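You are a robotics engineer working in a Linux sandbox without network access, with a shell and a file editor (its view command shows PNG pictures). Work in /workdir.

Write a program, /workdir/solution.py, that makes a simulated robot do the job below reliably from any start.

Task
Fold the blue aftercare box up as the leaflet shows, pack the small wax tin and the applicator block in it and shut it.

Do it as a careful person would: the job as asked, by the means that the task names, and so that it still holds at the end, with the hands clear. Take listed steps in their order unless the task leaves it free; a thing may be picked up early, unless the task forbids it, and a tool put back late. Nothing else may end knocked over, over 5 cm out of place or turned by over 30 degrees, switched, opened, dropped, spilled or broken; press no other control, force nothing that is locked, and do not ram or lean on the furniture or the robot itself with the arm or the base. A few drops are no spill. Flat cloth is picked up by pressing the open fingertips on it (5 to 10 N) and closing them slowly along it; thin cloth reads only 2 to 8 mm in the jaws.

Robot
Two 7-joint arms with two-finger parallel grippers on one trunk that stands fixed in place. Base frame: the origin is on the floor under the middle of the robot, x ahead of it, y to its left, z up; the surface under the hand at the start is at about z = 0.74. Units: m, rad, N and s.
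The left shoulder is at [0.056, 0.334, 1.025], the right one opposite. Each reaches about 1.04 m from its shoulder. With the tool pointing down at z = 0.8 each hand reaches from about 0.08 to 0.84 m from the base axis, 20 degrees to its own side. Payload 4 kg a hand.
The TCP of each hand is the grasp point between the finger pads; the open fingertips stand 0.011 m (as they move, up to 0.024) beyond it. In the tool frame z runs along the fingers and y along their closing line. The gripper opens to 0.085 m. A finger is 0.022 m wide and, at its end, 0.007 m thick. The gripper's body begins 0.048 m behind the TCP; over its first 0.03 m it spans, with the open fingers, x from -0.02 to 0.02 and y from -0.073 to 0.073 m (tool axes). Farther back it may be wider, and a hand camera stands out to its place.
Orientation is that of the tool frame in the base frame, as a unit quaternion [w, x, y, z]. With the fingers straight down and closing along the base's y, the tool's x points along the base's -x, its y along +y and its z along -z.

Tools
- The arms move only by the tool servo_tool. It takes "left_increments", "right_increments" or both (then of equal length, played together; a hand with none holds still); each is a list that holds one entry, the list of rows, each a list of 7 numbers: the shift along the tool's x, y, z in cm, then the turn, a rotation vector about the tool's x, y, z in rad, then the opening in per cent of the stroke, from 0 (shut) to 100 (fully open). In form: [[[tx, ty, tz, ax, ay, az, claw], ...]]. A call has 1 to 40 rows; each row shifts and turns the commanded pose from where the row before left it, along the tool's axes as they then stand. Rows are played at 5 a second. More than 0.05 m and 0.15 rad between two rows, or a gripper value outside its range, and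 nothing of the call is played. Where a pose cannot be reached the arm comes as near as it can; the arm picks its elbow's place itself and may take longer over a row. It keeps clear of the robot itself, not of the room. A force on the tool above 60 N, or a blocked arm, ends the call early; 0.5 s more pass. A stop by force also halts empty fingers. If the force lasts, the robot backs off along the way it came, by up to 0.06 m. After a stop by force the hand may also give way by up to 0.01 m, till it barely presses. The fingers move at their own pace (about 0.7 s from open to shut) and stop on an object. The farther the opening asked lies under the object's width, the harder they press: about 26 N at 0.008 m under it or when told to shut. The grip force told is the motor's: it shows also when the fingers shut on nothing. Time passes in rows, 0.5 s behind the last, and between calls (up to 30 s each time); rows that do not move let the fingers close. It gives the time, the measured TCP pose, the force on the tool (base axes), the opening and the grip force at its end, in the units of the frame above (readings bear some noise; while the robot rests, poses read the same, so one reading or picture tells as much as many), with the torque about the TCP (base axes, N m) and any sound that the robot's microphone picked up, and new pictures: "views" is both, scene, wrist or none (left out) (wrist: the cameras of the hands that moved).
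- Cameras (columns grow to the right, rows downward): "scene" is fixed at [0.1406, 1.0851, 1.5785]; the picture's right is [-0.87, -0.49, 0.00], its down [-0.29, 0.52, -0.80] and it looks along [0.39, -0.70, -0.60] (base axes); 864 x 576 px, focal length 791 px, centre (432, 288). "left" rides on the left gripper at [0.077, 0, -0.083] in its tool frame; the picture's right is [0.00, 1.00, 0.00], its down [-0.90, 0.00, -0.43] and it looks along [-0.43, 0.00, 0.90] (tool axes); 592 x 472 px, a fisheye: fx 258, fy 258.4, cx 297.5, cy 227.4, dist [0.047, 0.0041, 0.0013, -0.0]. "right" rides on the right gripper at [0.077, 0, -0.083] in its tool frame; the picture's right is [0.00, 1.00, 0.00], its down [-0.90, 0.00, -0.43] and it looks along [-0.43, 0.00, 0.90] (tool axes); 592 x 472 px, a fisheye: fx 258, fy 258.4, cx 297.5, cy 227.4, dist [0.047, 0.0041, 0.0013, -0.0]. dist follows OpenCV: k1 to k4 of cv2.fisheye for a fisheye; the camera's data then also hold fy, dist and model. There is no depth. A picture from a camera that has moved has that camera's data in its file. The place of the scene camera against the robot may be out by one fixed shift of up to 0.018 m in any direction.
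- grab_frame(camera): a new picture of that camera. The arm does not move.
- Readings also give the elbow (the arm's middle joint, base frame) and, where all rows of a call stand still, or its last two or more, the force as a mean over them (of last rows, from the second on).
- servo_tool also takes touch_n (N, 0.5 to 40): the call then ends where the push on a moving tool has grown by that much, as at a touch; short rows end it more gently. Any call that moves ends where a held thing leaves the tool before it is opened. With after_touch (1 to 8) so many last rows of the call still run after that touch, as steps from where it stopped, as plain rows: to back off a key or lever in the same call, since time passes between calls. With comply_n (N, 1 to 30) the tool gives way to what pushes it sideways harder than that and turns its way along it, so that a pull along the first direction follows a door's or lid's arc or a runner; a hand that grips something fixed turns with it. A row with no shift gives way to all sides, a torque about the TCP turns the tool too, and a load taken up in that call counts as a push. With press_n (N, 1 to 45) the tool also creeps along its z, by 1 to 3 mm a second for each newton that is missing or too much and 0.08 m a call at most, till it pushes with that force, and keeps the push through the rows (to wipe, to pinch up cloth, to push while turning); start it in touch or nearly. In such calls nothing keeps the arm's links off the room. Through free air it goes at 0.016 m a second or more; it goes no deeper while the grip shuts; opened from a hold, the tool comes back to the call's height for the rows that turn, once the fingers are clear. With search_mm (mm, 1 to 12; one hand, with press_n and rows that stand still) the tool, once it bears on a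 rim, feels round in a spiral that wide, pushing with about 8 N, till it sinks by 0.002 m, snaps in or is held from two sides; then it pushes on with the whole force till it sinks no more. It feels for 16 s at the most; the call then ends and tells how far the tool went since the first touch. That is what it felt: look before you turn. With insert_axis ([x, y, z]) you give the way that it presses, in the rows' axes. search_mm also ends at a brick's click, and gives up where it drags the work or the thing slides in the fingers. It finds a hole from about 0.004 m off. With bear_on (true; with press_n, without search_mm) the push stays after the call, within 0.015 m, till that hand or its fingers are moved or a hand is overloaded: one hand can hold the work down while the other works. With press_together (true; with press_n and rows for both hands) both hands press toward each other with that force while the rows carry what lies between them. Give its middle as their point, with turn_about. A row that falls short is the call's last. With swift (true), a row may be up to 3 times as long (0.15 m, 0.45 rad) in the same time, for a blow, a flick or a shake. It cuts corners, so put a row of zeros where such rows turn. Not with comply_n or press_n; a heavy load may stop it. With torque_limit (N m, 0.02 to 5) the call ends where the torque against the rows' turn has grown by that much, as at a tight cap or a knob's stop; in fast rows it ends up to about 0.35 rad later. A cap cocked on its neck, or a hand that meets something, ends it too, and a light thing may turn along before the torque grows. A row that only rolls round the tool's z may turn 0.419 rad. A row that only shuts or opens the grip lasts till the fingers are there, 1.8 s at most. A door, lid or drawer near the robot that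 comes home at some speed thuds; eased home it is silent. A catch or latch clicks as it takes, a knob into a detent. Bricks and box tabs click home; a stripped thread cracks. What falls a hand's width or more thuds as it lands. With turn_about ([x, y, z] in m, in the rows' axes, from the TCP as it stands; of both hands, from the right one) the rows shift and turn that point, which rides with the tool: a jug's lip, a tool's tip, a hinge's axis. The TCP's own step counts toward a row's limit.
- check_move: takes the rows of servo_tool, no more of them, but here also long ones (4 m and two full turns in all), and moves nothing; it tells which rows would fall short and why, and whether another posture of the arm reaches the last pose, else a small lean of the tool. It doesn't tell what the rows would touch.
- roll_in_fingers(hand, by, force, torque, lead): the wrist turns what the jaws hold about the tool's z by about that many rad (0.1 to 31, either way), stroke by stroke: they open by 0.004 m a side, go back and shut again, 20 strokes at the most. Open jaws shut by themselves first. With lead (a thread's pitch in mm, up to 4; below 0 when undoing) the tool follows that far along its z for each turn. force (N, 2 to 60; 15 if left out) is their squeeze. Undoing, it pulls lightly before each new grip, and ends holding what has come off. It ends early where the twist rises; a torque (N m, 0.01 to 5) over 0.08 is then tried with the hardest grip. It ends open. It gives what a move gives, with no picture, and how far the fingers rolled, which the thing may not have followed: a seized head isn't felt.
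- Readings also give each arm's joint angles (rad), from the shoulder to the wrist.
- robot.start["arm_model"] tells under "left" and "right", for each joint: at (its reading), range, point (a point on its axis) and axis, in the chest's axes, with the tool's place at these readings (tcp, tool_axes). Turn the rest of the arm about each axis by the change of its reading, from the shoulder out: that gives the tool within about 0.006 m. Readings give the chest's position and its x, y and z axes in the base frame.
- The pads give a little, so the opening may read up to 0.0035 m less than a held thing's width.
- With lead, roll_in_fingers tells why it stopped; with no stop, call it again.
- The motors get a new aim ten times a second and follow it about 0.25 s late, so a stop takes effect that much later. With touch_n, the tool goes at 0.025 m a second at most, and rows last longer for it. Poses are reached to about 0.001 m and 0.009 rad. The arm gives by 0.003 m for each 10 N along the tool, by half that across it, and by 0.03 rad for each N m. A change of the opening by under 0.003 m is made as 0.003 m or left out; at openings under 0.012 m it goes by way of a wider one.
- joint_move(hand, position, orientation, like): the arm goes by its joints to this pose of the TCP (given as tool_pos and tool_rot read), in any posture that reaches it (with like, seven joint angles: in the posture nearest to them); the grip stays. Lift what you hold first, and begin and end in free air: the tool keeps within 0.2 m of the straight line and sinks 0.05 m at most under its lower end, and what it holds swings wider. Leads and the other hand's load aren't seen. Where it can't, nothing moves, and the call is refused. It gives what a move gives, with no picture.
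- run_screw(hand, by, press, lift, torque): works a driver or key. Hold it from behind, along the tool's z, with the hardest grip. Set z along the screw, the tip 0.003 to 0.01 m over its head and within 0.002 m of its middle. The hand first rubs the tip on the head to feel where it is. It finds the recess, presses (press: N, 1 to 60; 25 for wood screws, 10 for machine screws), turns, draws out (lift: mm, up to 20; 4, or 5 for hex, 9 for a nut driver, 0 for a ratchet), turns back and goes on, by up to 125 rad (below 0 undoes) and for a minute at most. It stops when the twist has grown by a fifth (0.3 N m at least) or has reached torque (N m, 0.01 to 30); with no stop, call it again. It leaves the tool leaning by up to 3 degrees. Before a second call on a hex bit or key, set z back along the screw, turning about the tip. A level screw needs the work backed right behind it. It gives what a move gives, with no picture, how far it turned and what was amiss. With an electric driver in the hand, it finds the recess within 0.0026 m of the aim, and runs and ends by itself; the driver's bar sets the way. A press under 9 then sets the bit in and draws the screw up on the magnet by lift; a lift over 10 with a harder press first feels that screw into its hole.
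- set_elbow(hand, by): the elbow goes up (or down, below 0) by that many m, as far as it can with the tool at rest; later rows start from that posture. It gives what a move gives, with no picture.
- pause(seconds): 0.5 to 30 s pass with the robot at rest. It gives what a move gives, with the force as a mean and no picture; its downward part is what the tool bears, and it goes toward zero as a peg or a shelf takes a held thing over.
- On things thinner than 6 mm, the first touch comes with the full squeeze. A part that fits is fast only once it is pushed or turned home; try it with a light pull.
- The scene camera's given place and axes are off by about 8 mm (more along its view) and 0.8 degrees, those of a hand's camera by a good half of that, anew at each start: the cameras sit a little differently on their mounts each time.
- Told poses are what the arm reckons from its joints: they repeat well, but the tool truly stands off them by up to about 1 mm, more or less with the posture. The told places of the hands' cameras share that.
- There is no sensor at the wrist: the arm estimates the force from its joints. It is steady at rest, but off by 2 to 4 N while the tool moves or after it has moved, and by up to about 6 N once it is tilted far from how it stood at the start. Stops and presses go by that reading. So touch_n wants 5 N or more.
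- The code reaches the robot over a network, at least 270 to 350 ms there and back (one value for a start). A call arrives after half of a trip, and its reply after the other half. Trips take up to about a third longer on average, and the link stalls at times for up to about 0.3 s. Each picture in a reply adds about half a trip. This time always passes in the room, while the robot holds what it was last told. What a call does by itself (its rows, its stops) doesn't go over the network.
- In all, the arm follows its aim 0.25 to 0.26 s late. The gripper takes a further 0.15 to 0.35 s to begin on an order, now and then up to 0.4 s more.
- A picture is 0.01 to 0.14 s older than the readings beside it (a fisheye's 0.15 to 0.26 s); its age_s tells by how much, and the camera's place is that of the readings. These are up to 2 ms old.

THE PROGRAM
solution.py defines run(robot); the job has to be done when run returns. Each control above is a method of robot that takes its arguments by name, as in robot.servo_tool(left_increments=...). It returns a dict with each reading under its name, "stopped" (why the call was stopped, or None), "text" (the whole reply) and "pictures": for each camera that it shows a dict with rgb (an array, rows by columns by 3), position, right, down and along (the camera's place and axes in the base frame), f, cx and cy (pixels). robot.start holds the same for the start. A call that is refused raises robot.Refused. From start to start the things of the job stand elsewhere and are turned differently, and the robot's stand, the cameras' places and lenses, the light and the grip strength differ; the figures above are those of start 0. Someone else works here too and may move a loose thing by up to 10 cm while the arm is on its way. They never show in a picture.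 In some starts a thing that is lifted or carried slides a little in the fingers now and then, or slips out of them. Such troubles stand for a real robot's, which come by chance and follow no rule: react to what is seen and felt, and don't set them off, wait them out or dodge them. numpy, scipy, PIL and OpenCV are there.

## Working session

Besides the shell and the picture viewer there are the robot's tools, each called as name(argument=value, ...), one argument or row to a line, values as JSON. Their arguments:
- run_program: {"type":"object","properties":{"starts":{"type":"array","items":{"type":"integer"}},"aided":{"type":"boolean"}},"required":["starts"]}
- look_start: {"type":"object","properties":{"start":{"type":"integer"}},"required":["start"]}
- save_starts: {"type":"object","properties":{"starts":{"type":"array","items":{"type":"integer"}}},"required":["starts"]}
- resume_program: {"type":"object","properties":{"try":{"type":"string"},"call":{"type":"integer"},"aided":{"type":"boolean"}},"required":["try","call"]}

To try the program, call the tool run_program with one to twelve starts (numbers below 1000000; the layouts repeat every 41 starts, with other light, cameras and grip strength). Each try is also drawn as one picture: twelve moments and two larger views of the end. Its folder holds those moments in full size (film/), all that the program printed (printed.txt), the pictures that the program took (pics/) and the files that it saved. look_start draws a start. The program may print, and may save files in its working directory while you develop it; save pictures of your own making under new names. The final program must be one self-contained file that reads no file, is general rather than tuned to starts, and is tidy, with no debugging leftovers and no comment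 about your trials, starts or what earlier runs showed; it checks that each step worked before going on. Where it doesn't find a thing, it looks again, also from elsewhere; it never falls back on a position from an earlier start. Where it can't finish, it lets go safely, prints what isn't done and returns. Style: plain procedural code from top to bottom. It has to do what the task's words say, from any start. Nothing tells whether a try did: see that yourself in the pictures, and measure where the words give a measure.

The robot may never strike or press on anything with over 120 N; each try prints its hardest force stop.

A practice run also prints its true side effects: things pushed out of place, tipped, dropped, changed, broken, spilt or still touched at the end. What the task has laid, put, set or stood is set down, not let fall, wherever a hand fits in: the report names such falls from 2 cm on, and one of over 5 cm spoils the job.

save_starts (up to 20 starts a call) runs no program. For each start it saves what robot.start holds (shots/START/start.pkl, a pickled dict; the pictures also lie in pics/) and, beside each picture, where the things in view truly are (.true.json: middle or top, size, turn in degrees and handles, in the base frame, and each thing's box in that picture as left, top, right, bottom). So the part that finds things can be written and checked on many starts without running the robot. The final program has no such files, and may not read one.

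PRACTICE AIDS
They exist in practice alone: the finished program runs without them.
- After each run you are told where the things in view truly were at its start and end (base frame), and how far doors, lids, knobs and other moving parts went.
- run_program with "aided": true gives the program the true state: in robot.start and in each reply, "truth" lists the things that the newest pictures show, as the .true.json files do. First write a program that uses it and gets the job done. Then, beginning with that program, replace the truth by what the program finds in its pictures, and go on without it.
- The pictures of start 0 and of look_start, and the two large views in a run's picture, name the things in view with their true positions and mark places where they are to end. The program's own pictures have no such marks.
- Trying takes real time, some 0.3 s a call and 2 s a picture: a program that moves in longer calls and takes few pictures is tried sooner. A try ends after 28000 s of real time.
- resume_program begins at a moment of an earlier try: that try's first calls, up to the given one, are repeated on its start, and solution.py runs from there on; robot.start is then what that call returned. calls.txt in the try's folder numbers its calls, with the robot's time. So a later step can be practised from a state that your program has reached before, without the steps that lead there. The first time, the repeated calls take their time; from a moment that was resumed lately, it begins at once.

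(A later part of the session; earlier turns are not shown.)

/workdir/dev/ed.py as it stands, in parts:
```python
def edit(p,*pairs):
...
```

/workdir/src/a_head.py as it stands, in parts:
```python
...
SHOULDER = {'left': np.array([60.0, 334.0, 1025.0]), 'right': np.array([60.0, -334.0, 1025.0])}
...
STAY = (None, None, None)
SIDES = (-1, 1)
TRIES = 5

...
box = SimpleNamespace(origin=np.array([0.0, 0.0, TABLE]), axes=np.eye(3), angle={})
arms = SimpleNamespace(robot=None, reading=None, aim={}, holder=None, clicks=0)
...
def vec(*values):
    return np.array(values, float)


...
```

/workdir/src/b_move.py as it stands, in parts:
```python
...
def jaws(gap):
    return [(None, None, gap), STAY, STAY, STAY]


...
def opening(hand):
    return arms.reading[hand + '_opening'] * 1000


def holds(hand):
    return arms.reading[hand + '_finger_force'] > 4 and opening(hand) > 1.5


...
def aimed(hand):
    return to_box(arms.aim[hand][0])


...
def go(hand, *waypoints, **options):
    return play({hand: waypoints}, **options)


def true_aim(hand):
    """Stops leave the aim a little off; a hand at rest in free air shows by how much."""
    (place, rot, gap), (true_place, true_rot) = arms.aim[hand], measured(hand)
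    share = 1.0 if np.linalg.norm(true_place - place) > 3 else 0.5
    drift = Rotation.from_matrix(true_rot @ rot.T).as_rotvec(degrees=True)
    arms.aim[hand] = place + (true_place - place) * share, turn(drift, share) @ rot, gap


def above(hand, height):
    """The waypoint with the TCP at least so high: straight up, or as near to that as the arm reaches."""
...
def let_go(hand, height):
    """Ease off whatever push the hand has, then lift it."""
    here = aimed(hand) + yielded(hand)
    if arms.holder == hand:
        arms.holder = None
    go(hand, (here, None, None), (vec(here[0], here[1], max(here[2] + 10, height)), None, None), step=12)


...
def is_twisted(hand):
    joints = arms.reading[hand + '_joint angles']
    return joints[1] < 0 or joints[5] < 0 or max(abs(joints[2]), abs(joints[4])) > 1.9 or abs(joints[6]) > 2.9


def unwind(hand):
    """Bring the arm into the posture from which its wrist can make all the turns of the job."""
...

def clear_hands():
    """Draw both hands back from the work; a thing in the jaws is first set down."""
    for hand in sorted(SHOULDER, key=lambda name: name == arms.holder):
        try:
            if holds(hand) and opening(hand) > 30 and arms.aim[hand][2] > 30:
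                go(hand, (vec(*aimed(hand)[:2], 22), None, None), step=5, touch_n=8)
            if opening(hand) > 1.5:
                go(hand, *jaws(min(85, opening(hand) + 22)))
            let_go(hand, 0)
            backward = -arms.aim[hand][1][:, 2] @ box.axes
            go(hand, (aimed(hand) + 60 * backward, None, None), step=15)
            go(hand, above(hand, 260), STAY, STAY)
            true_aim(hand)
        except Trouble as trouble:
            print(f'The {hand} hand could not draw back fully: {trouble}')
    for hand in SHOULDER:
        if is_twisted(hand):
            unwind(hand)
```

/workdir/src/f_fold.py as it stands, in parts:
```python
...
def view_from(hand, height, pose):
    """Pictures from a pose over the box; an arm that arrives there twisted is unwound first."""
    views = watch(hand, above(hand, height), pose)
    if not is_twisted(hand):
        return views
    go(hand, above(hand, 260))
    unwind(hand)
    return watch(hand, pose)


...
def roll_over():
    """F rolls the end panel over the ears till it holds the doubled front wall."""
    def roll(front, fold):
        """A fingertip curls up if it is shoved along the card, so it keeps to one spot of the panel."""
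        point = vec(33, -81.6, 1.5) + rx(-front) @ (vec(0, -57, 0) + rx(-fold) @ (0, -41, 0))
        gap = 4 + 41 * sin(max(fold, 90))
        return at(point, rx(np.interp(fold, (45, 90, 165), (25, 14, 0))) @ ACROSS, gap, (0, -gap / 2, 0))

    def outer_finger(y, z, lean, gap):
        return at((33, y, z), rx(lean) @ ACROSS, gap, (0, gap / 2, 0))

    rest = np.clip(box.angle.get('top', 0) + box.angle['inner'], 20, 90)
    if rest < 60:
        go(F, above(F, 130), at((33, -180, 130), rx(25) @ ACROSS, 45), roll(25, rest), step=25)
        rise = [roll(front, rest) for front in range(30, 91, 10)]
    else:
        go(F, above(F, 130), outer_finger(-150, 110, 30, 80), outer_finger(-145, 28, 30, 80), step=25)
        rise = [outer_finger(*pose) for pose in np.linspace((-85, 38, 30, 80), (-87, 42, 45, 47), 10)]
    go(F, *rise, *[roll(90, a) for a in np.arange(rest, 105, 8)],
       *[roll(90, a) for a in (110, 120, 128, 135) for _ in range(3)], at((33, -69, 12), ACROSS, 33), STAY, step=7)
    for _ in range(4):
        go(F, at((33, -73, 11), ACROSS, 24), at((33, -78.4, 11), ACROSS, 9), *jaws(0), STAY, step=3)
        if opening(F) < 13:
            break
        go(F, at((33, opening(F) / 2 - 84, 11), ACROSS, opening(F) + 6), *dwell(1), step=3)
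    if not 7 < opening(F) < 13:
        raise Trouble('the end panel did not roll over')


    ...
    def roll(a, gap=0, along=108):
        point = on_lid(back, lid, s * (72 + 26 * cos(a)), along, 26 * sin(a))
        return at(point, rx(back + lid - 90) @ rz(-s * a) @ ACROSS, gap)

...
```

```bash
cd /workdir && dev/l 93 . 8 230; dev/l 89.8 "== fold_wings at call 144" 22 200 | tail -10; dev/l 89.5 "== pack_block" 90 170 | grep -vE "clear_hands| T | J "
```

```text
/workdir/runs/093_start8
145 568s clear_hands<experiment B[1 97.4 283.7] e[0.1 0.1 -0.3] f[-1 1 1] o46.8/0 
146 569s let_go<clear_hands B[1 97.5 294] e[0 0.1 0.3] f[-1 1 1] o46.8/0 
147 571s clear_hands<experiment B[0.7 97.4 354.2] e[-0.3 0 0.5] f[-1 1 0] o46.8/0 
148 573s clear_hands<experiment B[0.7 97.4 353.7] e[-0.3 0.1 0] f[-1 1 0] o46.8/0 
149 574s let_go<clear_hands F[120.1 -3.2 183.2] e[-0.3 0.6 -0.7] f[4 3 -3] o0.0/26 
150 575s clear_hands<experiment F[120.7 -26.5 189.2] e[-5.2 35.7 -7.2] f[4 3 -2] o0.0/26 right hand out of reach, approached as far as the arm can: row 3 (row 3: joint 4 at its end (1 is at the shoulder); short by 0.012 m and 0.0 
151 579s view_from<overlook F[0 -93.3 163.8] e[0 0.1 0] f[2 2 -2] o0.0/26 
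 T front=89.5 top=94.1 inner=85.1 back=25.9 lid=13.8 s-=89.8 w-=97.5 e--=89.6 e-+=92.0 s+=89.8 e++=91.7 box[1.9 -48.5 2.] -0.1d t0
151 595s fold_wings B[-0.8 97.3 211.9] e[-0.8 0.7 -0.4] f[-3 1 -8] o3.1/30 hold[0.4 -26.1][1 5 26] 
152 597s let_go<fold_wings F[-0.1 -25.4 95.3] e[-0.4 0.7 0.3] f[2 2 -2] o0.0/26 
153 600s fold_wings F[-0.1 -32.9 164.9] e[-0.1 0.6 -0.1] f[4 3 -2] o0.0/25 
154 602s bend_wing<fold_wings F[116.8 19.7 156.9] e[-3.7 -34.4 0.4] f[2 2 -2] o0.0/26 right hand out of reach, approached as far as the arm can: row 5 (row 5: joint 4 at its end (1 is at the shoulder)
== TROUBLE right hand out of reach, approached as far as the arm can: row 5 (row 5: joint 4 at its end (1 is at the shoulder); short by 0.012 m and 0.017 rad)
155 605s clear_hands B[0.4 97 214.5] e[0.4 0.3 2.2] f[-2 0 1] o25.0/0 
156 606s let_go<clear_hands B[0.1 97.1 224.5] e[-0.3 0.2 0] f[-1 2 2] o25.0/0 
157 608s clear_hands B[0.3 96.9 284.5] e[-0.1 -0.1 0] f[-1 1 2] o25.0/0 
158 610s clear_hands B[0.5 97.2 284.1] e[0.1 0.3 -0.4] f[-1 1 2] o25.0/0 
159 611s let_go<clear_hands F[115.7 19.4 167.2] e[-1 -0.1 0.4] f[1 3 -2] o0.0/26 
/workdir/runs/089_start5
== pack_block at call 166 [548.2 143.9] 0.5
167 642s look_at_box<pack F[1.1 -31.2 230.5] e[-0.7 0.4 0.5] f[0 0 1] o85.2/0 B[-215.7 309.1 277] e[0.1 0.3 -0.1] f[-1 -1 -1] o60.1/0 
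168 648s look_at_box<pack F[-0.2 -112.3 164.9] e[-0.2 0.3 0.2] f[1 0 1] o70.5/0 B[-70.2 149.2 240.4] e[-0.2 -0.8 -0.6] f[-1 1 0] o84.8/0 
 SEE box[-0.4 0. 1.] -0.5d t0 back 31/-99 lid 8/11
169 653s stand_aside<hand_for B[-214.9 309.5 276.1] e[0.8 -0.3 -1] f[-1 0 0] o60.1/0 
170 658s hover_over<pack F[123.2 -293.5 231.7] e[0.3 0.8 0.3] f[1 0 2] o0.0/20 
 SEE block [750. -126.] (array([2., 2.]), 0, 0.749, 0)
171 660s slide_thing<take F[114.6 -295.5 110.8] e[-0.4 -0.2 -0.6] f[0 0 1] o0.0/20 
 SEE block [749.5 -127.5] (array([1.5, 0.5]), 0, 0.749, 0)
172 662s slide_thing<take F[198.9 -271.4 57] e[0.4 0.8 0.6] f[1 0 1] o0.0/20 
173 664s slide_thing<take F[198.6 -271.6 44.1] e[0.1 0.6 11.7] f[0 -1 3] o0.0/15 TOUCH 6
174 669s slide_thing<take F[128.6 -298.7 97.8] e[0.4 -0.8 1.4] f[-1 1 2] o0.0/20 
175 671s stand_aside<hand_for B[-215.8 309 276.3] e[-0.1 -0.8 -0.8] f[-1 0 0] o60.1/0 
176 674s hover_over<take F[58.7 -317.4 232.8] e[0.1 -0.3 1.4] f[0 0 2] o0.0/20 
 SEE block [694. -147.] (array([2., 2.]), 1, 0.749, 0)
177 678s take<pack F[143.3 -291.9 127] e[0.3 -0.6 1] f[1 1 1] o85.2/0 
 SEE block [691.5 -149.] (array([-0.5, 0.]), 1, 0.749, 0)
178 681s take<pack F[140 -293.6 52.5] e[-0.5 -0.4 0] f[2 0 1] o72.0/0 
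 SEE block [691.5 -149.] (array([-0.5, 0.]), 1, 0.749, 0)
179 683s take<pack F[140.3 -293.3 23.7] e[-0.2 -0.1 -0.2] f[0 0 2] o72.0/0 
180 685s take<pack F[140.7 -292.9 25.4] e[0.2 0.3 1.5] f[0 1 3] o42.0/8 
181 688s carry<pack F[95.2 -185.7 46.9] e[95.2 -225.7 -48.6] f[1 1 1] o37.6/0 LEFT 6
== TROUBLE LEFT 6
== pack_block at call 190 [548.4 143.] 0.5
191 706s look_at_box<pack F[95.3 -185.4 259.8] e[0.1 -0.1 -0.2] f[3 0 1] o59.5/0 B[-107.3 158 319.9] e[-0.2 0.2 0.1] f[-1 0 -1] o82.0/0 
192 712s look_at_box<pack F[-0.2 -112.7 165] e[-0.2 -0.1 0.3] f[1 -1 1] o70.9/0 B[-70 150 240.7] e[0 0 -0.3] f[-1 -1 1] o84.8/0 
 SEE box[-0.6 0.2 1.] -0.5d t0 back 31/-99 lid 8/11
193 717s stand_aside<hand_for B[-214.6 310.8 276.9] e[1.2 0.8 -0.2] f[-1 -1 -1] o60.1/0 
194 722s hover_over<pack F[25.7 -219.6 230.9] e[0.3 -0.1 -0.5] f[0 1 1] o0.0/18 
 SEE block [676.6 -110.2] (array([1.6, -1.2]), 0, 0.749, 0)
195 724s stand_aside<hand_for B[-214.6 310.7 276.9] e[1.2 0.7 -0.2] f[-1 0 -1] o60.1/0 
196 726s hover_over<pack F[52.5 -280.2 231] e[-0.3 -0.4 -0.4] f[0 1 1] o0.0/18 
 SEE block [677.6 -107.5] (array([2.6, 1.5]), 1, 0.749, 0)
197 730s take<pack F[126.5 -251.3 126] e[-0.2 0.2 0] f[-1 1 1] o84.8/0 
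 SEE block [675.1 -109.6] (array([0.1, -0.6]), 1, 0.749, 0)
198 733s take<pack F[123.7 -253.7 52.8] e[-0.4 -0.1 0.3] f[1 1 1] o72.0/0 
 SEE block [674.3 -108.9] (array([-0.7, 0.1]), 1, 0.749, 0)
199 735s take<pack F[123.3 -253.3 23.9] e[0 -0.4 0] f[0 0 2] o72.0/0 
200 737s take<pack F[123.7 -253.2 25.4] e[0.4 -0.3 1.5] f[0 0 4] o41.6/8 
201 739s carry<pack F[95.7 -186.7 50.8] e[95.7 -226.7 -44.7] f[1 0 2] o38.4/0 LEFT 5
== TROUBLE LEFT 5
== pack_block at call 210 [548.6 142.9] 0.5
211 758s look_at_box<pack F[95.2 -186.1 259.8] e[-0.1 0.2 -0.3] f[0 0 2] o60.5/0 B[-107.4 158.3 320.3] e[0 0.3 0.1] f[-1 1 0] o82.8/0 
212 763s look_at_box<pack F[-0.2 -112.7 164.8] e[-0.2 -0.1 0.1] f[1 0 1] o70.5/0 B[-69.5 149.9 240.6] e[0.5 -0.1 -0.4] f[0 0 0] o82.8/0 
 SEE box[-0.5 0.2 1.] -0.5d t0 back 31/-99 lid 8/11
213 768s stand_aside<hand_for B[-214.7 309 276.1] e[1.2 -0.9 -1] f[0 0 -2] o60.1/0 
214 773s hover_over<pack F[25.9 -220.5 231.6] e[-0.6 -0.1 0.2] f[0 1 2] o0.0/18 
 SEE block [669.4 -94.6] (array([1.4, 0.4]), 0, 0.749, 0)
215 776s stand_aside<hand_for B[-215.9 309.9 275.8] e[0 0 -1.3] f[0 0 -2] o60.1/0 
216 777s hover_over<pack F[47 -266.5 231.4] e[0.3 -0.5 0] f[1 1 2] o0.0/18 
 SEE block [670.1 -92.6] (array([2.1, 2.4]), 0, 0.749, 0)
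217 781s take<pack F[119.2 -236.5 126.2] e[-0.4 -0.1 0.2] f[2 0 1] o85.2/0 
```

```bash
cd /workdir && for r in 089_start5 089_start11 089_start36 089_start30 085_start0 085_start18 085_start27 088_start17 085_start5; do echo $r; grep -B1 -E "^[0-9]+ [0-9]+s carry" runs/$r/dev.log | grep -v "^--" | grep -E "^[0-9]" | sed -E 's/e\[[^]]*\]//; s/stopped in row ([0-9]+).*/STOP \1/' | cut -c1-100; done
```

```text
089_start5
162 625s take<pack F[ 40.4 -265.9  23.4]  f[1 1 2] o56.0/24 
163 630s carry<pack F[ 1.2 -31.1 96.7]  f[1 0 1] o56.0/25 
180 685s take<pack F[ 140.7 -292.9  25.4]  f[0 1 3] o42.0/8 
181 688s carry<pack F[ 95.2 -185.7  46.9]  f[1 1 1] o37.6/0 STOP 6
200 737s take<pack F[ 123.7 -253.2  25.4]  f[0 0 4] o41.6/8 
201 739s carry<pack F[ 95.7 -186.7  50.8]  f[1 0 2] o38.4/0 STOP 5
220 788s take<pack F[ 117.2 -238.7  25.6]  f[1 1 4] o42.0/8 
221 793s carry<pack F[ 0.6 40 95.2]  f[1 1 1] o41.6/7 
089_start11
9 40s take<set_out B[-161.3 -159.7  22.8]  f[ 0 -1 1] o55.6/35 
10 42s carry<set_out B[-130.7 -203.7  47.2]  f[ 0 -0 1] o44.4/0 STOP 6
28 87s take<set_out B[-135.1 -189  23.6]  f[-1 -0 1] o55.6/36 
29 92s carry<set_out B[ -42.3 -304.3  46.1]  f[ 1 -0 -0] o55.6/36 
209 752s take<pack B[158  30.7 23.9]  f[1 1 1] o55.9/36 
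210 757s carry<pack B[ 0 -31.1 98.4]  f[ 0 0 -0] o55.9/36 
239 864s take<pack B[127.2 348.8 25.5]  f[1 1 4] o40.8/9 
240 871s carry<pack B[-0.5 40 95.4]  f[-0 1 1] o40.8/8 
089_start36
25 72s take<set_out F[-256.3 -114.2  25.8]  f[-2 1 2] o40.8/9 
26 77s carry<set_out F[-404.9 -280.9  45.6]  f[-1 2 -2] o40.8/8 
190 711s take<pack F[ 50.4 -247.9  23.5]  f[-1 2 1] o55.6/34 
191 716s carry<pack F[ 0.3 -31.2 98.4]  f[-1 -1 -1] o55.6/34 
202 755s take<pack F[ -34.5 -326.2  25.1]  f[-2 1 2] o40.8/9 
203 760s carry<pack F[-0.1 40.3 96.4]  f[-1 1 -0] o40.8/9 
089_start30
25 77s take<set_out B[-48.5 378.9 25.4]  f[-0 -0 3] o41.3/9 
26 81s carry<set_out B[-17 495.9 44.9]  f[-0 -1 1] o41.3/10 
210 788s take<pack B[183  93.1 23.6]  f[ 1 -1 2] o55.9/35 
211 792s carry<pack B[ -0.2 -30.4 97.6]  f[-0 1 0] o55.9/36 
222 827s take<pack B[215.9 211.9 25 ]  f[-0 -1 3] o41.3/9 
223 833s carry<pack B[ 0.1 39.9 94.1]  f[-0 -1 1] o41.3/8 
085_start0
085_start18
085_start27
088_start17
9 41s take<set_out F[ 36.5 459.8 23.3]  f[-0 -1 -0] o54.4/29 
10 48s carry<set_out F[-202.6 -98.4  43.9]  f[ 0 0 -2] o54.4/29 
167 649s take<pack F[  3.5 -367.9  23.6]  f[-0 0 0] o54.1/28 
168 654s carry<pack F[ -0.5 -30.4 97.6]  f[-1 -1 -4] o54.1/28 
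179 690s take<pack B[180.7 249.8 25.6]  f[0 1 1] o40.8/8 
180 696s carry<pack B[-0.2 40 95.7]  f[-0 1 -0] o40.8/8 
085_start5
```

```bash
cd /workdir && python3 - <<'E'
exec(open('dev/ed.py').read())
edit('a_head.py',("TRIES = 5","TRIES = 8"))
edit('b_move.py',(("def clear_hands",None),'''def release(hand):
    """Open the jaws and ease off; a thing in them is first set down."""
    if holds(hand) and opening(hand) > 30 and arms.aim[hand][2] > 30:
        go(hand, (vec(*aimed(hand)[:2], 22), None, None), step=5, touch_n=8)
    if opening(hand) > 1.5:
        go(hand, *jaws(min(85, opening(hand) + 22)))
    let_go(hand, 0)


def back_off(hand):
    go(hand, (aimed(hand) - 60 * arms.aim[hand][1][:, 2] @ box.axes, None, None), step=15)


def rise(hand):
    go(hand, above(hand, 260), STAY, STAY)
    true_aim(hand)


def clear_hands():
    """Draw both hands back from the work, last the one that holds the box down."""
    for hand in sorted(SHOULDER, key=lambda name: name == arms.holder):
        for move in (release, back_off, rise):
            try:
                move(hand)
            except Trouble as trouble:
                print(f'The {hand} hand could not draw back fully: {trouble}')
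    for hand in SHOULDER:
        if is_twisted(hand):
            unwind(hand)


'''))
edit('f_fold.py',("    go(hand, above(hand, 260))\n    unwind(hand)","    rise(hand)\n    unwind(hand)"),
("        rise = [roll(","        lift = [roll("),("        rise = [outer","        lift = [outer"),("go(F, *rise, ","go(F, *lift, "))
E
python3 dev/build.py tries=5
```

```text
(no output)
```

run_program(
  starts=[8,10,1,2,3,4,6,7,9,12],
  aided=true,
)

```text
start 8: the program ran to its end; ended at 754 s after 189 calls; force stops 0; side effects: none; picture: runs/094_start8/film.png
truly, at the start (base frame, m): blue aftercare box middle [0.628, 0.048, 0.741], turned 20.0 degrees; small wax tin middle [0.84, -0.188, 0.749], turned -146.0 degrees; blue aftercare box inside top [0.627, 0.05, 0.743], turned 20.0 degrees; applicator block middle [0.603, -0.264, 0.749], turned 165.0 degrees; blue aftercare box left back ear middle [0.495, 0.113, 0.741], turned to 0.0 degrees (shut 90.0, open 0.0); blue aftercare box left lid wing middle [0.469, 0.216, 0.741], turned to 0.0 degrees (shut 90.0, open 0.0); blue aftercare box lid middle [0.556, 0.245, 0.741], turned to -0.0 degrees (shut 90.0, open 0.0); blue aftercare box back wall middle [0.591, 0.149, 0.741], turned to -0.0 degrees (shut 90.0, open 0.0); blue aftercare box left side middle [0.532, 0.013, 0.741], turned to -0.0 degrees (shut 90.0, open 0.0); blue aftercare box lid flap middle [0.523, 0.336, 0.741], turned to 0.0 degrees (shut 90.0, open 0.0); blue aftercare box left front ear middle [0.568, -0.088, 0.741], turned to -0.0 degrees (shut 90.0, open 0.0); blue aftercare box right lid wing middle [0.641, 0.279, 0.741], turned to 0.0 degrees (shut 90.0, open 0.0); blue aftercare box right back ear middle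 [0.687, 0.183, 0.741], turned to 0.0 degrees (shut 90.0, open 0.0); blue aftercare box right side middle [0.724, 0.083, 0.741], turned to -0.0 degrees (shut 90.0, open 0.0); blue aftercare box inner wall middle [0.684, -0.107, 0.741], turned to -0.0 degrees (shut 90.0, open 0.0); blue aftercare box front wall middle [0.664, -0.053, 0.741], turned to -0.0 degrees (shut 90.0, open 0.0)
truly, at the end (base frame, m): blue aftercare box middle [0.554, 0.113, 0.741], turned 5.0 degrees; blue aftercare box inside top [0.554, 0.115, 0.743], turned 5.0 degrees; blue aftercare box wall top middle [0.561, 0.035, 0.793], turned to 88.6 degrees (shut 90.0, open 0.0); blue aftercare box lid flap middle [0.561, 0.043, 0.77], turned to 86.9 degrees (shut 90.0, open 0.0); blue aftercare box front wall middle [0.562, 0.032, 0.767], turned to 89.4 degrees (shut 90.0, open 0.0); blue aftercare box inner wall middle [0.561, 0.039, 0.767], turned to 90.6 degrees (shut 90.0, open 0.0); blue aftercare box lid middle [0.554, 0.12, 0.792], turned to 92.8 degrees (shut 90.0, open 0.0); blue aftercare box left lid wing middle [0.484, 0.111, 0.772], turned to 95.4 degrees (shut 90.0, open 0.0); blue aftercare box right lid wing middle [0.624, 0.123, 0.772], turned to 95.5 degrees (shut 90.0, open 0.0); blue aftercare box left side middle [0.478, 0.106, 0.767], turned to 89.3 degrees (shut 90.0, open 0.0); blue aftercare box right side middle [0.631, 0.12, 0.767], turned to 89.3 degrees (shut 90.0, open 0.0); blue aftercare box back wall middle [0.547, 0.195, 0.767], turned to 87.6 degrees (shut 90.0, open 0.0); leaflet middle [0.963, 0.186, 0.873], turned -107.0 degrees
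truly, parts that move: blue aftercare box left back ear turns from 90 (shut) to 0 (open) degrees: 0 at the start, -27.9 to 157.2 on the way, 89.5 at the end; blue aftercare box left lid wing turns from 90 (shut) to 0 (open) degrees: 0 at the start, 0 to 161 on the way, 95.4 at the end; blue aftercare box lid turns from 90 (shut) to 0 (open) degrees: -0 at the start, -0 to 92.8 on the way, 92.8 at the end; blue aftercare box back wall turns from 90 (shut) to 0 (open) degrees: -0 at the start, -0.3 to 90.6 on the way, 87.6 at the end; blue aftercare box left side turns from 90 (shut) to 0 (open) degrees: -0 at the start, -0.1 to 146.8 on the way, 89.3 at the end; blue aftercare box lid flap turns from 90 (shut) to 0 (open) degrees: 0 at the start, -1.2 to 102.7 on the way, 86.9 at the end; blue aftercare box left front ear turns from 90 (shut) to 0 (open) degrees: -0 at the start, -27.9 to 158.5 on the way, 89.6 at the end; blue aftercare box right lid wing turns from 90 (shut) to 0 (open) degrees: 0 at the start, -0.2 to 161.1 on the way, 95.5 at the end
The box is folded, packed and shut.

start 10: the program ran to its end; ended at 865 s after 235 calls; force stops 0; side effects: none; picture: runs/094_start10/film.png
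truly, at the start (base frame, m): blue aftercare box middle [0.57, 0.284, 0.741], turned -13.0 degrees; small wax tin middle [0.463, 0.029, 0.749], turned 92.0 degrees; blue aftercare box inside top [0.57, 0.285, 0.743], turned -13.0 degrees; applicator block middle [0.664, -0.048, 0.749], turned -113.0 degrees; blue aftercare box left back ear middle [0.495, 0.411, 0.741], turned to 0.0 degrees (shut 90.0, open 0.0); blue aftercare box inner wall middle [0.533, 0.123, 0.741], turned to 0.0 degrees (shut 90.0, open 0.0); blue aftercare box left lid wing middle [0.529, 0.511, 0.741], turned to 0.0 degrees (shut 90.0, open 0.0); blue aftercare box left side middle [0.471, 0.307, 0.741], turned to -0.0 degrees (shut 90.0, open 0.0); blue aftercare box back wall middle [0.594, 0.388, 0.741], turned to -0.0 degrees (shut 90.0, open 0.0); blue aftercare box wall top middle [0.539, 0.151, 0.741], turned to -0.0 degrees (shut 90.0, open 0.0); blue aftercare box lid middle [0.617, 0.487, 0.741], turned to 0.0 degrees (shut 90.0, open 0.0); blue aftercare box right front ear middle [0.645, 0.156, 0.741], turned to -0.0 degrees (shut 90.0, open 0.0); blue aftercare box front wall middle [0.546, 0.179, 0.741], turned to -0.0 degrees (shut 90.0, open 0.0); blue aftercare box left front ear middle [0.446, 0.202, 0.741], turned to -0.0 degrees (shut 90.0, open 0.0); blue aftercare box right back ear middle [0.694, 0.365, 0.741], turned to 0.0 degrees (shut 90.0, open 0.0); blue aftercare box lid flap middle [0.639, 0.582, 0.741], turned to 0.0 degrees (shut 90.0, open 0.0)
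truly, at the end (base frame, m): blue aftercare box middle [0.481, -0.007, 0.741], turned 3.0 degrees; blue aftercare box inside top [0.481, -0.005, 0.743], turned 3.0 degrees; blue aftercare box wall top middle [0.485, -0.086, 0.793], turned to 85.9 degrees (shut 90.0, open 0.0); blue aftercare box lid flap middle [0.485, -0.077, 0.77], turned to 86.8 degrees (shut 90.0, open 0.0); blue aftercare box front wall middle [0.486, -0.089, 0.767], turned to 89.4 degrees (shut 90.0, open 0.0); blue aftercare box inner wall middle [0.485, -0.082, 0.768], turned to 93.3 degrees (shut 90.0, open 0.0); blue aftercare box lid middle [0.481, 0.0, 0.792], turned to 93.0 degrees (shut 90.0, open 0.0); blue aftercare box left lid wing middle [0.412, -0.007, 0.772], turned to 97.2 degrees (shut 90.0, open 0.0); blue aftercare box left side middle [0.405, -0.011, 0.767], turned to 89.4 degrees (shut 90.0, open 0.0); blue aftercare box right side middle [0.558, -0.003, 0.767], turned to 89.4 degrees (shut 90.0, open 0.0); blue aftercare box back wall middle [0.477, 0.075, 0.767], turned to 87.6 degrees (shut 90.0, open 0.0)
truly, parts that move: blue aftercare box left back ear turns from 90 (shut) to 0 (open) degrees: 0 at the start, -27.9 to 158.4 on the way, 89.5 at the end; blue aftercare box inner wall turns from 90 (shut) to 0 (open) degrees: 0 at the start, -6.5 to 123.4 on the way, 93.3 at the end; blue aftercare box left lid wing turns from 90 (shut) to 0 (open) degrees: 0 at the start, 0 to 164.1 on the way, 97.2 at the end; blue aftercare box left side turns from 90 (shut) to 0 (open) degrees: -0 at the start, -0 to 146.8 on the way, 89.4 at the end; blue aftercare box back wall turns from 90 (shut) to 0 (open) degrees: -0 at the start, -0.9 to 90.5 on the way, 87.6 at the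 end; blue aftercare box wall top turns from 90 (shut) to 0 (open) degrees: -0 at the start, -2.7 to 87.5 on the way, 85.9 at the end; blue aftercare box lid turns from 90 (shut) to 0 (open) degrees: 0 at the start, -0.2 to 93 on the way, 93 at the end; blue aftercare box right front ear turns from 90 (shut) to 0 (open) degrees: -0 at the start, -25.7 to 158.9 on the way, 89.6 at the end
Trying to set the blank out: the tin is no longer where it was
The box is folded, packed and shut.

start 1: the program ran to its end; ended at 812 s after 213 calls; force stops 0; side effects: none; picture: runs/094_start1/film.png
truly, at the start (base frame, m): blue aftercare box middle [0.555, 0.273, 0.741], turned -19.0 degrees; small wax tin middle [0.769, -0.037, 0.749], turned -120.0 degrees; blue aftercare box inside top [0.556, 0.275, 0.743], turned -19.0 degrees; applicator block middle [0.619, -0.041, 0.749], turned -14.0 degrees; blue aftercare box left back ear middle [0.493, 0.407, 0.741], turned to 0.0 degrees (shut 90.0, open 0.0); blue aftercare box left side middle [0.459, 0.306, 0.741], turned to -0.0 degrees (shut 90.0, open 0.0); blue aftercare box back wall middle [0.59, 0.375, 0.741], turned to -0.0 degrees (shut 90.0, open 0.0); blue aftercare box left lid wing middle [0.536, 0.504, 0.741], turned to 0.0 degrees (shut 90.0, open 0.0); blue aftercare box lid middle [0.622, 0.472, 0.741], turned to 0.0 degrees (shut 90.0, open 0.0); blue aftercare box left front ear middle [0.425, 0.204, 0.741], turned to -0.0 degrees (shut 90.0, open 0.0); blue aftercare box right back ear middle [0.686, 0.342, 0.741], turned to 0.0 degrees (shut 90.0, open 0.0); blue aftercare box right side middle [0.652, 0.241, 0.741], turned to -0.0 degrees (shut 90.0, open 0.0); blue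 aftercare box front wall middle [0.521, 0.172, 0.741], turned to -0.0 degrees (shut 90.0, open 0.0); blue aftercare box wall top middle [0.512, 0.144, 0.741], turned to -0.0 degrees (shut 90.0, open 0.0); blue aftercare box right lid wing middle [0.71, 0.446, 0.741], turned to 0.0 degrees (shut 90.0, open 0.0); blue aftercare box inner wall middle [0.503, 0.117, 0.741], turned to 0.0 degrees (shut 90.0, open 0.0)
truly, at the end (base frame, m): blue aftercare box middle [0.481, -0.005, 0.741], turned 4.0 degrees; blue aftercare box inside top [0.481, -0.003, 0.743], turned 4.0 degrees; blue aftercare box wall top middle [0.486, -0.083, 0.793], turned to 86.7 degrees (shut 90.0, open 0.0); blue aftercare box front wall middle [0.487, -0.087, 0.767], turned to 89.4 degrees (shut 90.0, open 0.0); blue aftercare box inner wall middle [0.486, -0.08, 0.768], turned to 92.5 degrees (shut 90.0, open 0.0); blue aftercare box lid flap middle [0.486, -0.075, 0.769], turned to 86.3 degrees (shut 90.0, open 0.0); blue aftercare box lid middle [0.481, 0.002, 0.791], turned to 93.5 degrees (shut 90.0, open 0.0); blue aftercare box left lid wing middle [0.412, -0.005, 0.771], turned to 96.9 degrees (shut 90.0, open 0.0); blue aftercare box right lid wing middle [0.551, 0.004, 0.771], turned to 96.7 degrees (shut 90.0, open 0.0); blue aftercare box left side middle [0.405, -0.01, 0.767], turned to 89.4 degrees (shut 90.0, open 0.0); blue aftercare box right side middle [0.558, 0.0, 0.767], turned to 89.4 degrees (shut 90.0, open 0.0); blue aftercare box back wall middle [0.476, 0.077, 0.767], turned to 87.6 degrees (shut 90.0, open 0.0)
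truly, parts that move: blue aftercare box left back ear turns from 90 (shut) to 0 (open) degrees: 0 at the start, -27.9 to 158 on the way, 89.5 at the end; blue aftercare box left side turns from 90 (shut) to 0 (open) degrees: -0 at the start, -0 to 146.5 on the way, 89.4 at the end; blue aftercare box back wall turns from 90 (shut) to 0 (open) degrees: -0 at the start, -0.4 to 90.6 on the way, 87.6 at the end; blue aftercare box left lid wing turns from 90 (shut) to 0 (open) degrees: 0 at the start, 0 to 163.6 on the way, 96.9 at the end; blue aftercare box lid turns from 90 (shut) to 0 (open) degrees: 0 at the start, 0 to 93.5 on the way, 93.5 at the end; blue aftercare box left front ear turns from 90 (shut) to 0 (open) degrees: -0 at the start, -27.9 to 158.5 on the way, 89.6 at the end; blue aftercare box right back ear turns from 90 (shut) to 0 (open) degrees: 0 at the start, -27.9 to 156.6 on the way, 89.5 at the end; blue aftercare box right side turns from 90 (shut) to 0 (open) degrees: -0 at the start, -0 to 146.7 on the way, 89.4 at the end
The box is folded, packed and shut.

start 2: the program ran to its end; ended at 737 s after 183 calls; force stops 0; side effects: none; picture: runs/094_start2/film.png
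truly, at the start (base frame, m): blue aftercare box middle [0.586, 0.054, 0.741], turned 13.0 degrees; small wax tin middle [0.499, -0.162, 0.749], turned 71.0 degrees; blue aftercare box inside top [0.585, 0.055, 0.743], turned 13.0 degrees; applicator block middle [0.666, -0.267, 0.749], turned -116.0 degrees; blue aftercare box back wall middle [0.561, 0.158, 0.741], turned to -0.0 degrees (shut 90.0, open 0.0); blue aftercare box left back ear middle [0.462, 0.134, 0.741], turned to 0.0 degrees (shut 90.0, open 0.0); blue aftercare box lid middle [0.538, 0.257, 0.741], turned to 0.0 degrees (shut 90.0, open 0.0); blue aftercare box left lid wing middle [0.448, 0.24, 0.741], turned to 0.0 degrees (shut 90.0, open 0.0); blue aftercare box left side middle [0.486, 0.03, 0.741], turned to -0.0 degrees (shut 90.0, open 0.0); blue aftercare box right back ear middle [0.66, 0.181, 0.741], turned to 0.0 degrees (shut 90.0, open 0.0); blue aftercare box right lid wing middle [0.626, 0.282, 0.741], turned to 0.0 degrees (shut 90.0, open 0.0); blue aftercare box lid flap middle [0.515, 0.352, 0.741], turned to 0.0 degrees (shut 90.0, open 0.0); blue aftercare box right side middle [0.685, 0.077, 0.741], turned to -0.0 degrees (shut 90.0, open 0.0); blue aftercare box left front ear middle [0.511, -0.074, 0.741], turned to -0.0 degrees (shut 90.0, open 0.0); blue aftercare box inner wall middle [0.623, -0.107, 0.741], turned to 0.0 degrees (shut 90.0, open 0.0); blue aftercare box front wall middle [0.61, -0.051, 0.741], turned to -0.0 degrees (shut 90.0, open 0.0)
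truly, at the end (base frame, m): blue aftercare box middle [0.542, 0.086, 0.741], turned 3.0 degrees; blue aftercare box inside top [0.542, 0.088, 0.743], turned 3.0 degrees; blue aftercare box wall top middle [0.545, 0.007, 0.793], turned to 86.1 degrees (shut 90.0, open 0.0); blue aftercare box front wall middle [0.546, 0.004, 0.767], turned to 89.4 degrees (shut 90.0, open 0.0); blue aftercare box lid flap middle [0.545, 0.016, 0.769], turned to 86.5 degrees (shut 90.0, open 0.0); blue aftercare box inner wall middle [0.545, 0.011, 0.768], turned to 93.0 degrees (shut 90.0, open 0.0); blue aftercare box lid middle [0.542, 0.093, 0.791], turned to 93.2 degrees (shut 90.0, open 0.0); blue aftercare box right lid wing middle [0.612, 0.093, 0.772], turned to 94.5 degrees (shut 90.0, open 0.0); blue aftercare box left lid wing middle [0.472, 0.087, 0.772], turned to 97.4 degrees (shut 90.0, open 0.0); blue aftercare box right side middle [0.619, 0.089, 0.767], turned to 89.4 degrees (shut 90.0, open 0.0); blue aftercare box left side middle [0.465, 0.082, 0.767], turned to 89.4 degrees (shut 90.0, open 0.0); blue aftercare box back wall middle [0.538, 0.168, 0.767], turned to 87.6 degrees (shut 90.0, open 0.0); leaflet middle [0.912, 0.09, 0.873], turned -83.0 degrees
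truly, parts that move: blue aftercare box back wall turns from 90 (shut) to 0 (open) degrees: -0 at the start, -0.4 to 90.6 on the way, 87.6 at the end; blue aftercare box left back ear turns from 90 (shut) to 0 (open) degrees: 0 at the start, -27.9 to 157.7 on the way, 89.5 at the end; blue aftercare box lid turns from 90 (shut) to 0 (open) degrees: 0 at the start, 0 to 93.2 on the way, 93.2 at the end; blue aftercare box left lid wing turns from 90 (shut) to 0 (open) degrees: 0 at the start, 0 to 164.5 on the way, 97.4 at the end; blue aftercare box left side turns from 90 (shut) to 0 (open) degrees: -0 at the start, -0 to 146.7 on the way, 89.4 at the end; blue aftercare box right back ear turns from 90 (shut) to 0 (open) degrees: 0 at the start, -25.2 to 157.5 on the way, 89.5 at the end; blue aftercare box right lid wing turns from 90 (shut) to 0 (open) degrees: 0 at the start, 0 to 159.5 on the way, 94.5 at the end; blue aftercare box lid flap turns from 90 (shut) to 0 (open) degrees: 0 at the start, -1.3 to 99.9 on the way, 86.5 at the end
The box is folded, packed and shut.

start 3: the program ran to its end; ended at 750 s after 196 calls; force stops 0; side effects: none; picture: runs/094_start3/film.png
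truly, at the start (base frame, m): blue aftercare box middle [0.661, 0.158, 0.741], turned 5.0 degrees; small wax tin middle [0.602, -0.151, 0.749], turned 171.0 degrees; blue aftercare box inside top [0.661, 0.16, 0.743], turned 5.0 degrees; applicator block middle [0.805, -0.206, 0.749], turned -46.0 degrees; blue aftercare box left back ear middle [0.549, 0.255, 0.741], turned to 0.0 degrees (shut 90.0, open 0.0); blue aftercare box left side middle [0.559, 0.149, 0.741], turned to -0.0 degrees (shut 90.0, open 0.0); blue aftercare box left lid wing middle [0.55, 0.361, 0.741], turned to 0.0 degrees (shut 90.0, open 0.0); blue aftercare box back wall middle [0.651, 0.265, 0.741], turned to -0.0 degrees (shut 90.0, open 0.0); blue aftercare box left front ear middle [0.569, 0.042, 0.741], turned to -0.0 degrees (shut 90.0, open 0.0); blue aftercare box lid middle [0.642, 0.366, 0.741], turned to 0.0 degrees (shut 90.0, open 0.0); blue aftercare box front wall middle [0.67, 0.051, 0.741], turned to -0.0 degrees (shut 90.0, open 0.0); blue aftercare box inner wall middle [0.676, -0.006, 0.741], turned to 0.0 degrees (shut 90.0, open 0.0); blue aftercare box right back ear middle [0.753, 0.273, 0.741], turned to 0.0 degrees (shut 90.0, open 0.0); blue aftercare box wall top middle [0.673, 0.022, 0.741], turned to -0.0 degrees (shut 90.0, open 0.0); blue aftercare box right side middle [0.762, 0.167, 0.741], turned to -0.0 degrees (shut 90.0, open 0.0); blue aftercare box lid flap middle [0.633, 0.463, 0.741], turned to 0.0 degrees (shut 90.0, open 0.0)
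truly, at the end (base frame, m): blue aftercare box inside top [0.549, 0.139, 0.743], turned -1.0 degrees; blue aftercare box wall top middle [0.548, 0.058, 0.793], turned to 87.9 degrees (shut 90.0, open 0.0); blue aftercare box front wall middle [0.548, 0.055, 0.767], turned to 89.4 degrees (shut 90.0, open 0.0); blue aftercare box inner wall middle [0.548, 0.062, 0.768], turned to 91.3 degrees (shut 90.0, open 0.0); blue aftercare box lid middle [0.549, 0.144, 0.79], turned to 94.0 degrees (shut 90.0, open 0.0); blue aftercare box right lid wing middle [0.619, 0.14, 0.771], turned to 97.9 degrees (shut 90.0, open 0.0); blue aftercare box left lid wing middle [0.479, 0.142, 0.771], turned to 95.4 degrees (shut 90.0, open 0.0); blue aftercare box right side middle [0.626, 0.136, 0.767], turned to 89.6 degrees (shut 90.0, open 0.0); blue aftercare box left side middle [0.473, 0.138, 0.767], turned to 89.6 degrees (shut 90.0, open 0.0); blue aftercare box left back ear middle [0.502, 0.216, 0.767], turned to 89.6 degrees (shut 90.0, open 0.0); blue aftercare box back wall middle [0.55, 0.22, 0.767], turned to 87.7 degrees (shut 90.0, open 0.0); leaflet middle [0.938, 0.214, 0.873], turned -80.0 degrees
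truly, parts that move: blue aftercare box left back ear turns from 90 (shut) to 0 (open) degrees: 0 at the start, -28 to 156.4 on the way, 89.6 at the end; blue aftercare box left side turns from 90 (shut) to 0 (open) degrees: -0 at the start, -0 to 146.9 on the way, 89.6 at the end; blue aftercare box left lid wing turns from 90 (shut) to 0 (open) degrees: 0 at the start, 0 to 161 on the way, 95.4 at the end; blue aftercare box back wall turns from 90 (shut) to 0 (open) degrees: -0 at the start, -0.8 to 90.6 on the way, 87.7 at the end; blue aftercare box left front ear turns from 90 (shut) to 0 (open) degrees: -0 at the start, -28.1 to 161.2 on the way, 89.6 at the end; blue aftercare box lid turns from 90 (shut) to 0 (open) degrees: 0 at the start, 0 to 94 on the way, 94 at the end; blue aftercare box front wall turns from 90 (shut) to 0 (open) degrees: -0 at the start, -0 to 91.1 on the way, 89.4 at the end; blue aftercare box inner wall turns from 90 (shut) to 0 (open) degrees: 0 at the start, -6.8 to 122.2 on the way, 91.3 at the end
The box is folded, packed and shut.

start 4: the program ran to its end; ended at 792 s after 212 calls; force stops 0; side effects: none; picture: runs/094_start4/film.png
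truly, at the start (base frame, m): blue aftercare box middle [0.565, 0.14, 0.741], turned -10.0 degrees; small wax tin middle [0.639, -0.151, 0.749], turned 129.0 degrees; blue aftercare box inside top [0.565, 0.141, 0.743], turned -10.0 degrees; applicator block middle [0.783, -0.087, 0.749], turned 9.0 degrees; blue aftercare box left back ear middle [0.484, 0.263, 0.741], turned to 0.0 degrees (shut 90.0, open 0.0); blue aftercare box left side middle [0.464, 0.158, 0.741], turned to -0.0 degrees (shut 90.0, open 0.0); blue aftercare box back wall middle [0.584, 0.245, 0.741], turned to -0.0 degrees (shut 90.0, open 0.0); blue aftercare box inner wall middle [0.535, -0.022, 0.741], turned to 0.0 degrees (shut 90.0, open 0.0); blue aftercare box left lid wing middle [0.513, 0.365, 0.741], turned to 0.0 degrees (shut 90.0, open 0.0); blue aftercare box wall top middle [0.54, 0.006, 0.741], turned to -0.0 degrees (shut 90.0, open 0.0); blue aftercare box lid middle [0.603, 0.345, 0.741], turned to 0.0 degrees (shut 90.0, open 0.0); blue aftercare box left front ear middle [0.445, 0.052, 0.741], turned to -0.0 degrees (shut 90.0, open 0.0); blue aftercare box right back ear middle [0.685, 0.226, 0.741], turned to 0.0 degrees (shut 90.0, open 0.0); blue aftercare box front wall middle [0.546, 0.034, 0.741], turned to -0.0 degrees (shut 90.0, open 0.0); blue aftercare box right side middle [0.665, 0.121, 0.741], turned to -0.0 degrees (shut 90.0, open 0.0); blue aftercare box right front ear middle [0.646, 0.015, 0.741], turned to -0.0 degrees (shut 90.0, open 0.0)
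truly, at the end (base frame, m): blue aftercare box inside top [0.536, 0.107, 0.743], turned -3.0 degrees; blue aftercare box wall top middle [0.532, 0.027, 0.793], turned to 87.5 degrees (shut 90.0, open 0.0); blue aftercare box lid flap middle [0.533, 0.035, 0.77], turned to 86.7 degrees (shut 90.0, open 0.0); blue aftercare box front wall middle [0.532, 0.024, 0.767], turned to 89.4 degrees (shut 90.0, open 0.0); blue aftercare box inner wall middle [0.533, 0.031, 0.768], turned to 91.7 degrees (shut 90.0, open 0.0); blue aftercare box lid middle [0.537, 0.113, 0.792], turned to 93.0 degrees (shut 90.0, open 0.0); blue aftercare box right lid wing middle [0.607, 0.106, 0.772], turned to 95.0 degrees (shut 90.0, open 0.0); blue aftercare box left lid wing middle [0.468, 0.113, 0.772], turned to 98.7 degrees (shut 90.0, open 0.0); blue aftercare box right side middle [0.613, 0.102, 0.767], turned to 89.4 degrees (shut 90.0, open 0.0); blue aftercare box left side middle [0.46, 0.109, 0.767], turned to 89.4 degrees (shut 90.0, open 0.0); blue aftercare box back wall middle [0.54, 0.188, 0.767], turned to 87.6 degrees (shut 90.0, open 0.0); leaflet middle [0.92, 0.208, 0.873], turned -89.0 degrees
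truly, parts that move: blue aftercare box left back ear turns from 90 (shut) to 0 (open) degrees: 0 at the start, -28 to 158.2 on the way, 89.5 at the end; blue aftercare box left side turns from 90 (shut) to 0 (open) degrees: -0 at the start, -0 to 146.9 on the way, 89.4 at the end; blue aftercare box back wall turns from 90 (shut) to 0 (open) degrees: -0 at the start, -0.4 to 90.6 on the way, 87.6 at the end; blue aftercare box inner wall turns from 90 (shut) to 0 (open) degrees: 0 at the start, -6.6 to 123.7 on the way, 91.7 at the end; blue aftercare box left lid wing turns from 90 (shut) to 0 (open) degrees: 0 at the start, 0 to 166.6 on the way, 98.7 at the end; blue aftercare box wall top turns from 90 (shut) to 0 (open) degrees: -0 at the start, -2.6 to 88.9 on the way, 87.5 at the end; blue aftercare box lid turns from 90 (shut) to 0 (open) degrees: 0 at the start, 0 to 93 on the way, 93 at the end; blue aftercare box left front ear turns from 90 (shut) to 0 (open) degrees: -0 at the start, -28 to 158.6 on the way, 89.6 at the end
Trying to pack the tin: the tin is no longer where it was
The box is folded, packed and shut.

start 6: the program ran to its end; ended at 772 s after 199 calls; force stops 0; side effects: none; picture: runs/094_start6/film.png
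truly, at the start (base frame, m): blue aftercare box middle [0.58, 0.178, 0.741], turned -14.0 degrees; small wax tin middle [0.478, -0.188, 0.749], turned -113.0 degrees; blue aftercare box inside top [0.581, 0.18, 0.743], turned -14.0 degrees; applicator block middle [0.688, -0.17, 0.749], turned -158.0 degrees; blue aftercare box left side middle [0.481, 0.204, 0.741], turned to -0.0 degrees (shut 90.0, open 0.0); blue aftercare box left back ear middle [0.508, 0.307, 0.741], turned to 0.0 degrees (shut 90.0, open 0.0); blue aftercare box back wall middle [0.607, 0.282, 0.741], turned to -0.0 degrees (shut 90.0, open 0.0); blue aftercare box left front ear middle [0.455, 0.1, 0.741], turned to -0.0 degrees (shut 90.0, open 0.0); blue aftercare box front wall middle [0.554, 0.075, 0.741], turned to -0.0 degrees (shut 90.0, open 0.0); blue aftercare box left lid wing middle [0.544, 0.407, 0.741], turned to 0.0 degrees (shut 90.0, open 0.0); blue aftercare box wall top middle [0.547, 0.047, 0.741], turned to -0.0 degrees (shut 90.0, open 0.0); blue aftercare box right side middle [0.679, 0.153, 0.741], turned to -0.0 degrees (shut 90.0, open 0.0); blue aftercare box lid middle [0.632, 0.381, 0.741], turned to 0.0 degrees (shut 90.0, open 0.0); blue aftercare box right back ear middle [0.705, 0.257, 0.741], turned to 0.0 degrees (shut 90.0, open 0.0); blue aftercare box inner wall middle [0.539, 0.019, 0.741], turned to 0.0 degrees (shut 90.0, open 0.0); blue aftercare box right front ear middle [0.652, 0.049, 0.741], turned to -0.0 degrees (shut 90.0, open 0.0)
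truly, at the end (base frame, m): blue aftercare box inside top [0.514, 0.054, 0.743], turned 0.0 degrees; blue aftercare box wall top middle [0.515, -0.027, 0.793], turned to 87.0 degrees (shut 90.0, open 0.0); blue aftercare box front wall middle [0.515, -0.03, 0.767], turned to 89.4 degrees (shut 90.0, open 0.0); blue aftercare box lid flap middle [0.515, -0.018, 0.77], turned to 86.6 degrees (shut 90.0, open 0.0); blue aftercare box inner wall middle [0.515, -0.023, 0.768], turned to 92.2 degrees (shut 90.0, open 0.0); blue aftercare box left front ear middle [0.467, -0.027, 0.767], turned to 89.6 degrees (shut 90.0, open 0.0); blue aftercare box lid middle [0.514, 0.059, 0.792], turned to 93.1 degrees (shut 90.0, open 0.0); blue aftercare box left lid wing middle [0.444, 0.056, 0.772], turned to 96.4 degrees (shut 90.0, open 0.0); blue aftercare box left side middle [0.437, 0.051, 0.767], turned to 89.4 degrees (shut 90.0, open 0.0); blue aftercare box right side middle [0.591, 0.052, 0.767], turned to 89.4 degrees (shut 90.0, open 0.0); blue aftercare box back wall middle [0.514, 0.135, 0.767], turned to 87.6 degrees (shut 90.0, open 0.0); leaflet middle [0.868, 0.18, 0.873], turned -96.0 degrees
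truly, parts that move: blue aftercare box left side turns from 90 (shut) to 0 (open) degrees: -0 at the start, -0 to 147.6 on the way, 89.4 at the end; blue aftercare box left back ear turns from 90 (shut) to 0 (open) degrees: 0 at the start, -30.9 to 156.3 on the way, 89.5 at the end; blue aftercare box back wall turns from 90 (shut) to 0 (open) degrees: -0 at the start, -0.2 to 90.6 on the way, 87.6 at the end; blue aftercare box left front ear turns from 90 (shut) to 0 (open) degrees: -0 at the start, -31 to 157.9 on the way, 89.6 at the end; blue aftercare box front wall turns from 90 (shut) to 0 (open) degrees: -0 at the start, -0 to 90.8 on the way, 89.4 at the end; blue aftercare box left lid wing turns from 90 (shut) to 0 (open) degrees: 0 at the start, 0 to 162.9 on the way, 96.4 at the end; blue aftercare box wall top turns from 90 (shut) to 0 (open) degrees: -0 at the start, -2.8 to 88.4 on the way, 87 at the end; blue aftercare box right side turns from 90 (shut) to 0 (open) degrees: -0 at the start, -0 to 145 on the way, 89.4 at the end
The box is folded, packed and shut.

start 7: the program ran to its end; ended at 807 s after 213 calls; force stops 0; side effects: none; picture: runs/094_start7/film.png
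truly, at the start (base frame, m): blue aftercare box middle [0.552, 0.183, 0.741], turned 3.0 degrees; small wax tin middle [0.586, -0.079, 0.749], turned 139.0 degrees; blue aftercare box inside top [0.552, 0.185, 0.743], turned 3.0 degrees; applicator block middle [0.718, -0.081, 0.749], turned 113.0 degrees; blue aftercare box left side middle [0.45, 0.177, 0.741], turned to -0.0 degrees (shut 90.0, open 0.0); blue aftercare box left back ear middle [0.444, 0.284, 0.741], turned to 0.0 degrees (shut 90.0, open 0.0); blue aftercare box left front ear middle [0.456, 0.07, 0.741], turned to -0.0 degrees (shut 90.0, open 0.0); blue aftercare box back wall middle [0.546, 0.29, 0.741], turned to -0.0 degrees (shut 90.0, open 0.0); blue aftercare box front wall middle [0.558, 0.076, 0.741], turned to -0.0 degrees (shut 90.0, open 0.0); blue aftercare box wall top middle [0.56, 0.047, 0.741], turned to -0.0 degrees (shut 90.0, open 0.0); blue aftercare box left lid wing middle [0.448, 0.39, 0.741], turned to 0.0 degrees (shut 90.0, open 0.0); blue aftercare box inner wall middle [0.562, 0.019, 0.741], turned to 0.0 degrees (shut 90.0, open 0.0); blue aftercare box right side middle [0.654, 0.189, 0.741], turned to -0.0 degrees (shut 90.0, open 0.0); blue aftercare box lid middle [0.54, 0.392, 0.741], turned to 0.0 degrees (shut 90.0, open 0.0); blue aftercare box right back ear middle [0.647, 0.296, 0.741], turned to 0.0 degrees (shut 90.0, open 0.0); blue aftercare box right front ear middle [0.66, 0.082, 0.741], turned to -0.0 degrees (shut 90.0, open 0.0)
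truly, at the end (base frame, m): blue aftercare box inside top [0.473, -0.161, 0.743], turned 8.0 degrees; blue aftercare box wall top middle [0.484, -0.24, 0.793], turned to 83.5 degrees (shut 90.0, open 0.0); blue aftercare box front wall middle [0.484, -0.244, 0.767], turned to 89.5 degrees (shut 90.0, open 0.0); blue aftercare box lid flap middle [0.483, -0.232, 0.77], turned to 86.6 degrees (shut 90.0, open 0.0); blue aftercare box inner wall middle [0.483, -0.236, 0.768], turned to 95.6 degrees (shut 90.0, open 0.0); blue aftercare box lid middle [0.472, -0.155, 0.791], turned to 93.1 degrees (shut 90.0, open 0.0); blue aftercare box left lid wing middle [0.403, -0.168, 0.772], turned to 96.0 degrees (shut 90.0, open 0.0); blue aftercare box right lid wing middle [0.542, -0.149, 0.772], turned to 97.4 degrees (shut 90.0, open 0.0); blue aftercare box left side middle [0.397, -0.173, 0.767], turned to 89.4 degrees (shut 90.0, open 0.0); blue aftercare box right side middle [0.549, -0.152, 0.767], turned to 89.4 degrees (shut 90.0, open 0.0); blue aftercare box back wall middle [0.462, -0.081, 0.767], turned to 87.6 degrees (shut 90.0, open 0.0)
truly, parts that move: blue aftercare box left side turns from 90 (shut) to 0 (open) degrees: -0 at the start, -0 to 146.7 on the way, 89.4 at the end; blue aftercare box left back ear turns from 90 (shut) to 0 (open) degrees: 0 at the start, -27.9 to 157.1 on the way, 89.6 at the end; blue aftercare box left front ear turns from 90 (shut) to 0 (open) degrees: -0 at the start, -27.9 to 157.9 on the way, 89.6 at the end; blue aftercare box back wall turns from 90 (shut) to 0 (open) degrees: -0 at the start, -0.9 to 90.5 on the way, 87.6 at the end; blue aftercare box front wall turns from 90 (shut) to 0 (open) degrees: -0 at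 the start, -0 to 90.9 on the way, 89.5 at the end; blue aftercare box wall top turns from 90 (shut) to 0 (open) degrees: -0 at the start, -2.9 to 84.4 on the way, 83.5 at the end; blue aftercare box left lid wing turns from 90 (shut) to 0 (open) degrees: 0 at the start, 0 to 161.9 on the way, 96 at the end; blue aftercare box inner wall turns from 90 (shut) to 0 (open) degrees: 0 at the start, -6.3 to 122.6 on the way, 95.6 at the end
The box is folded, packed and shut.

start 9: the program ran to its end; ended at 776 s after 199 calls; force stops 0; side effects: none; picture: runs/094_start9/film.png
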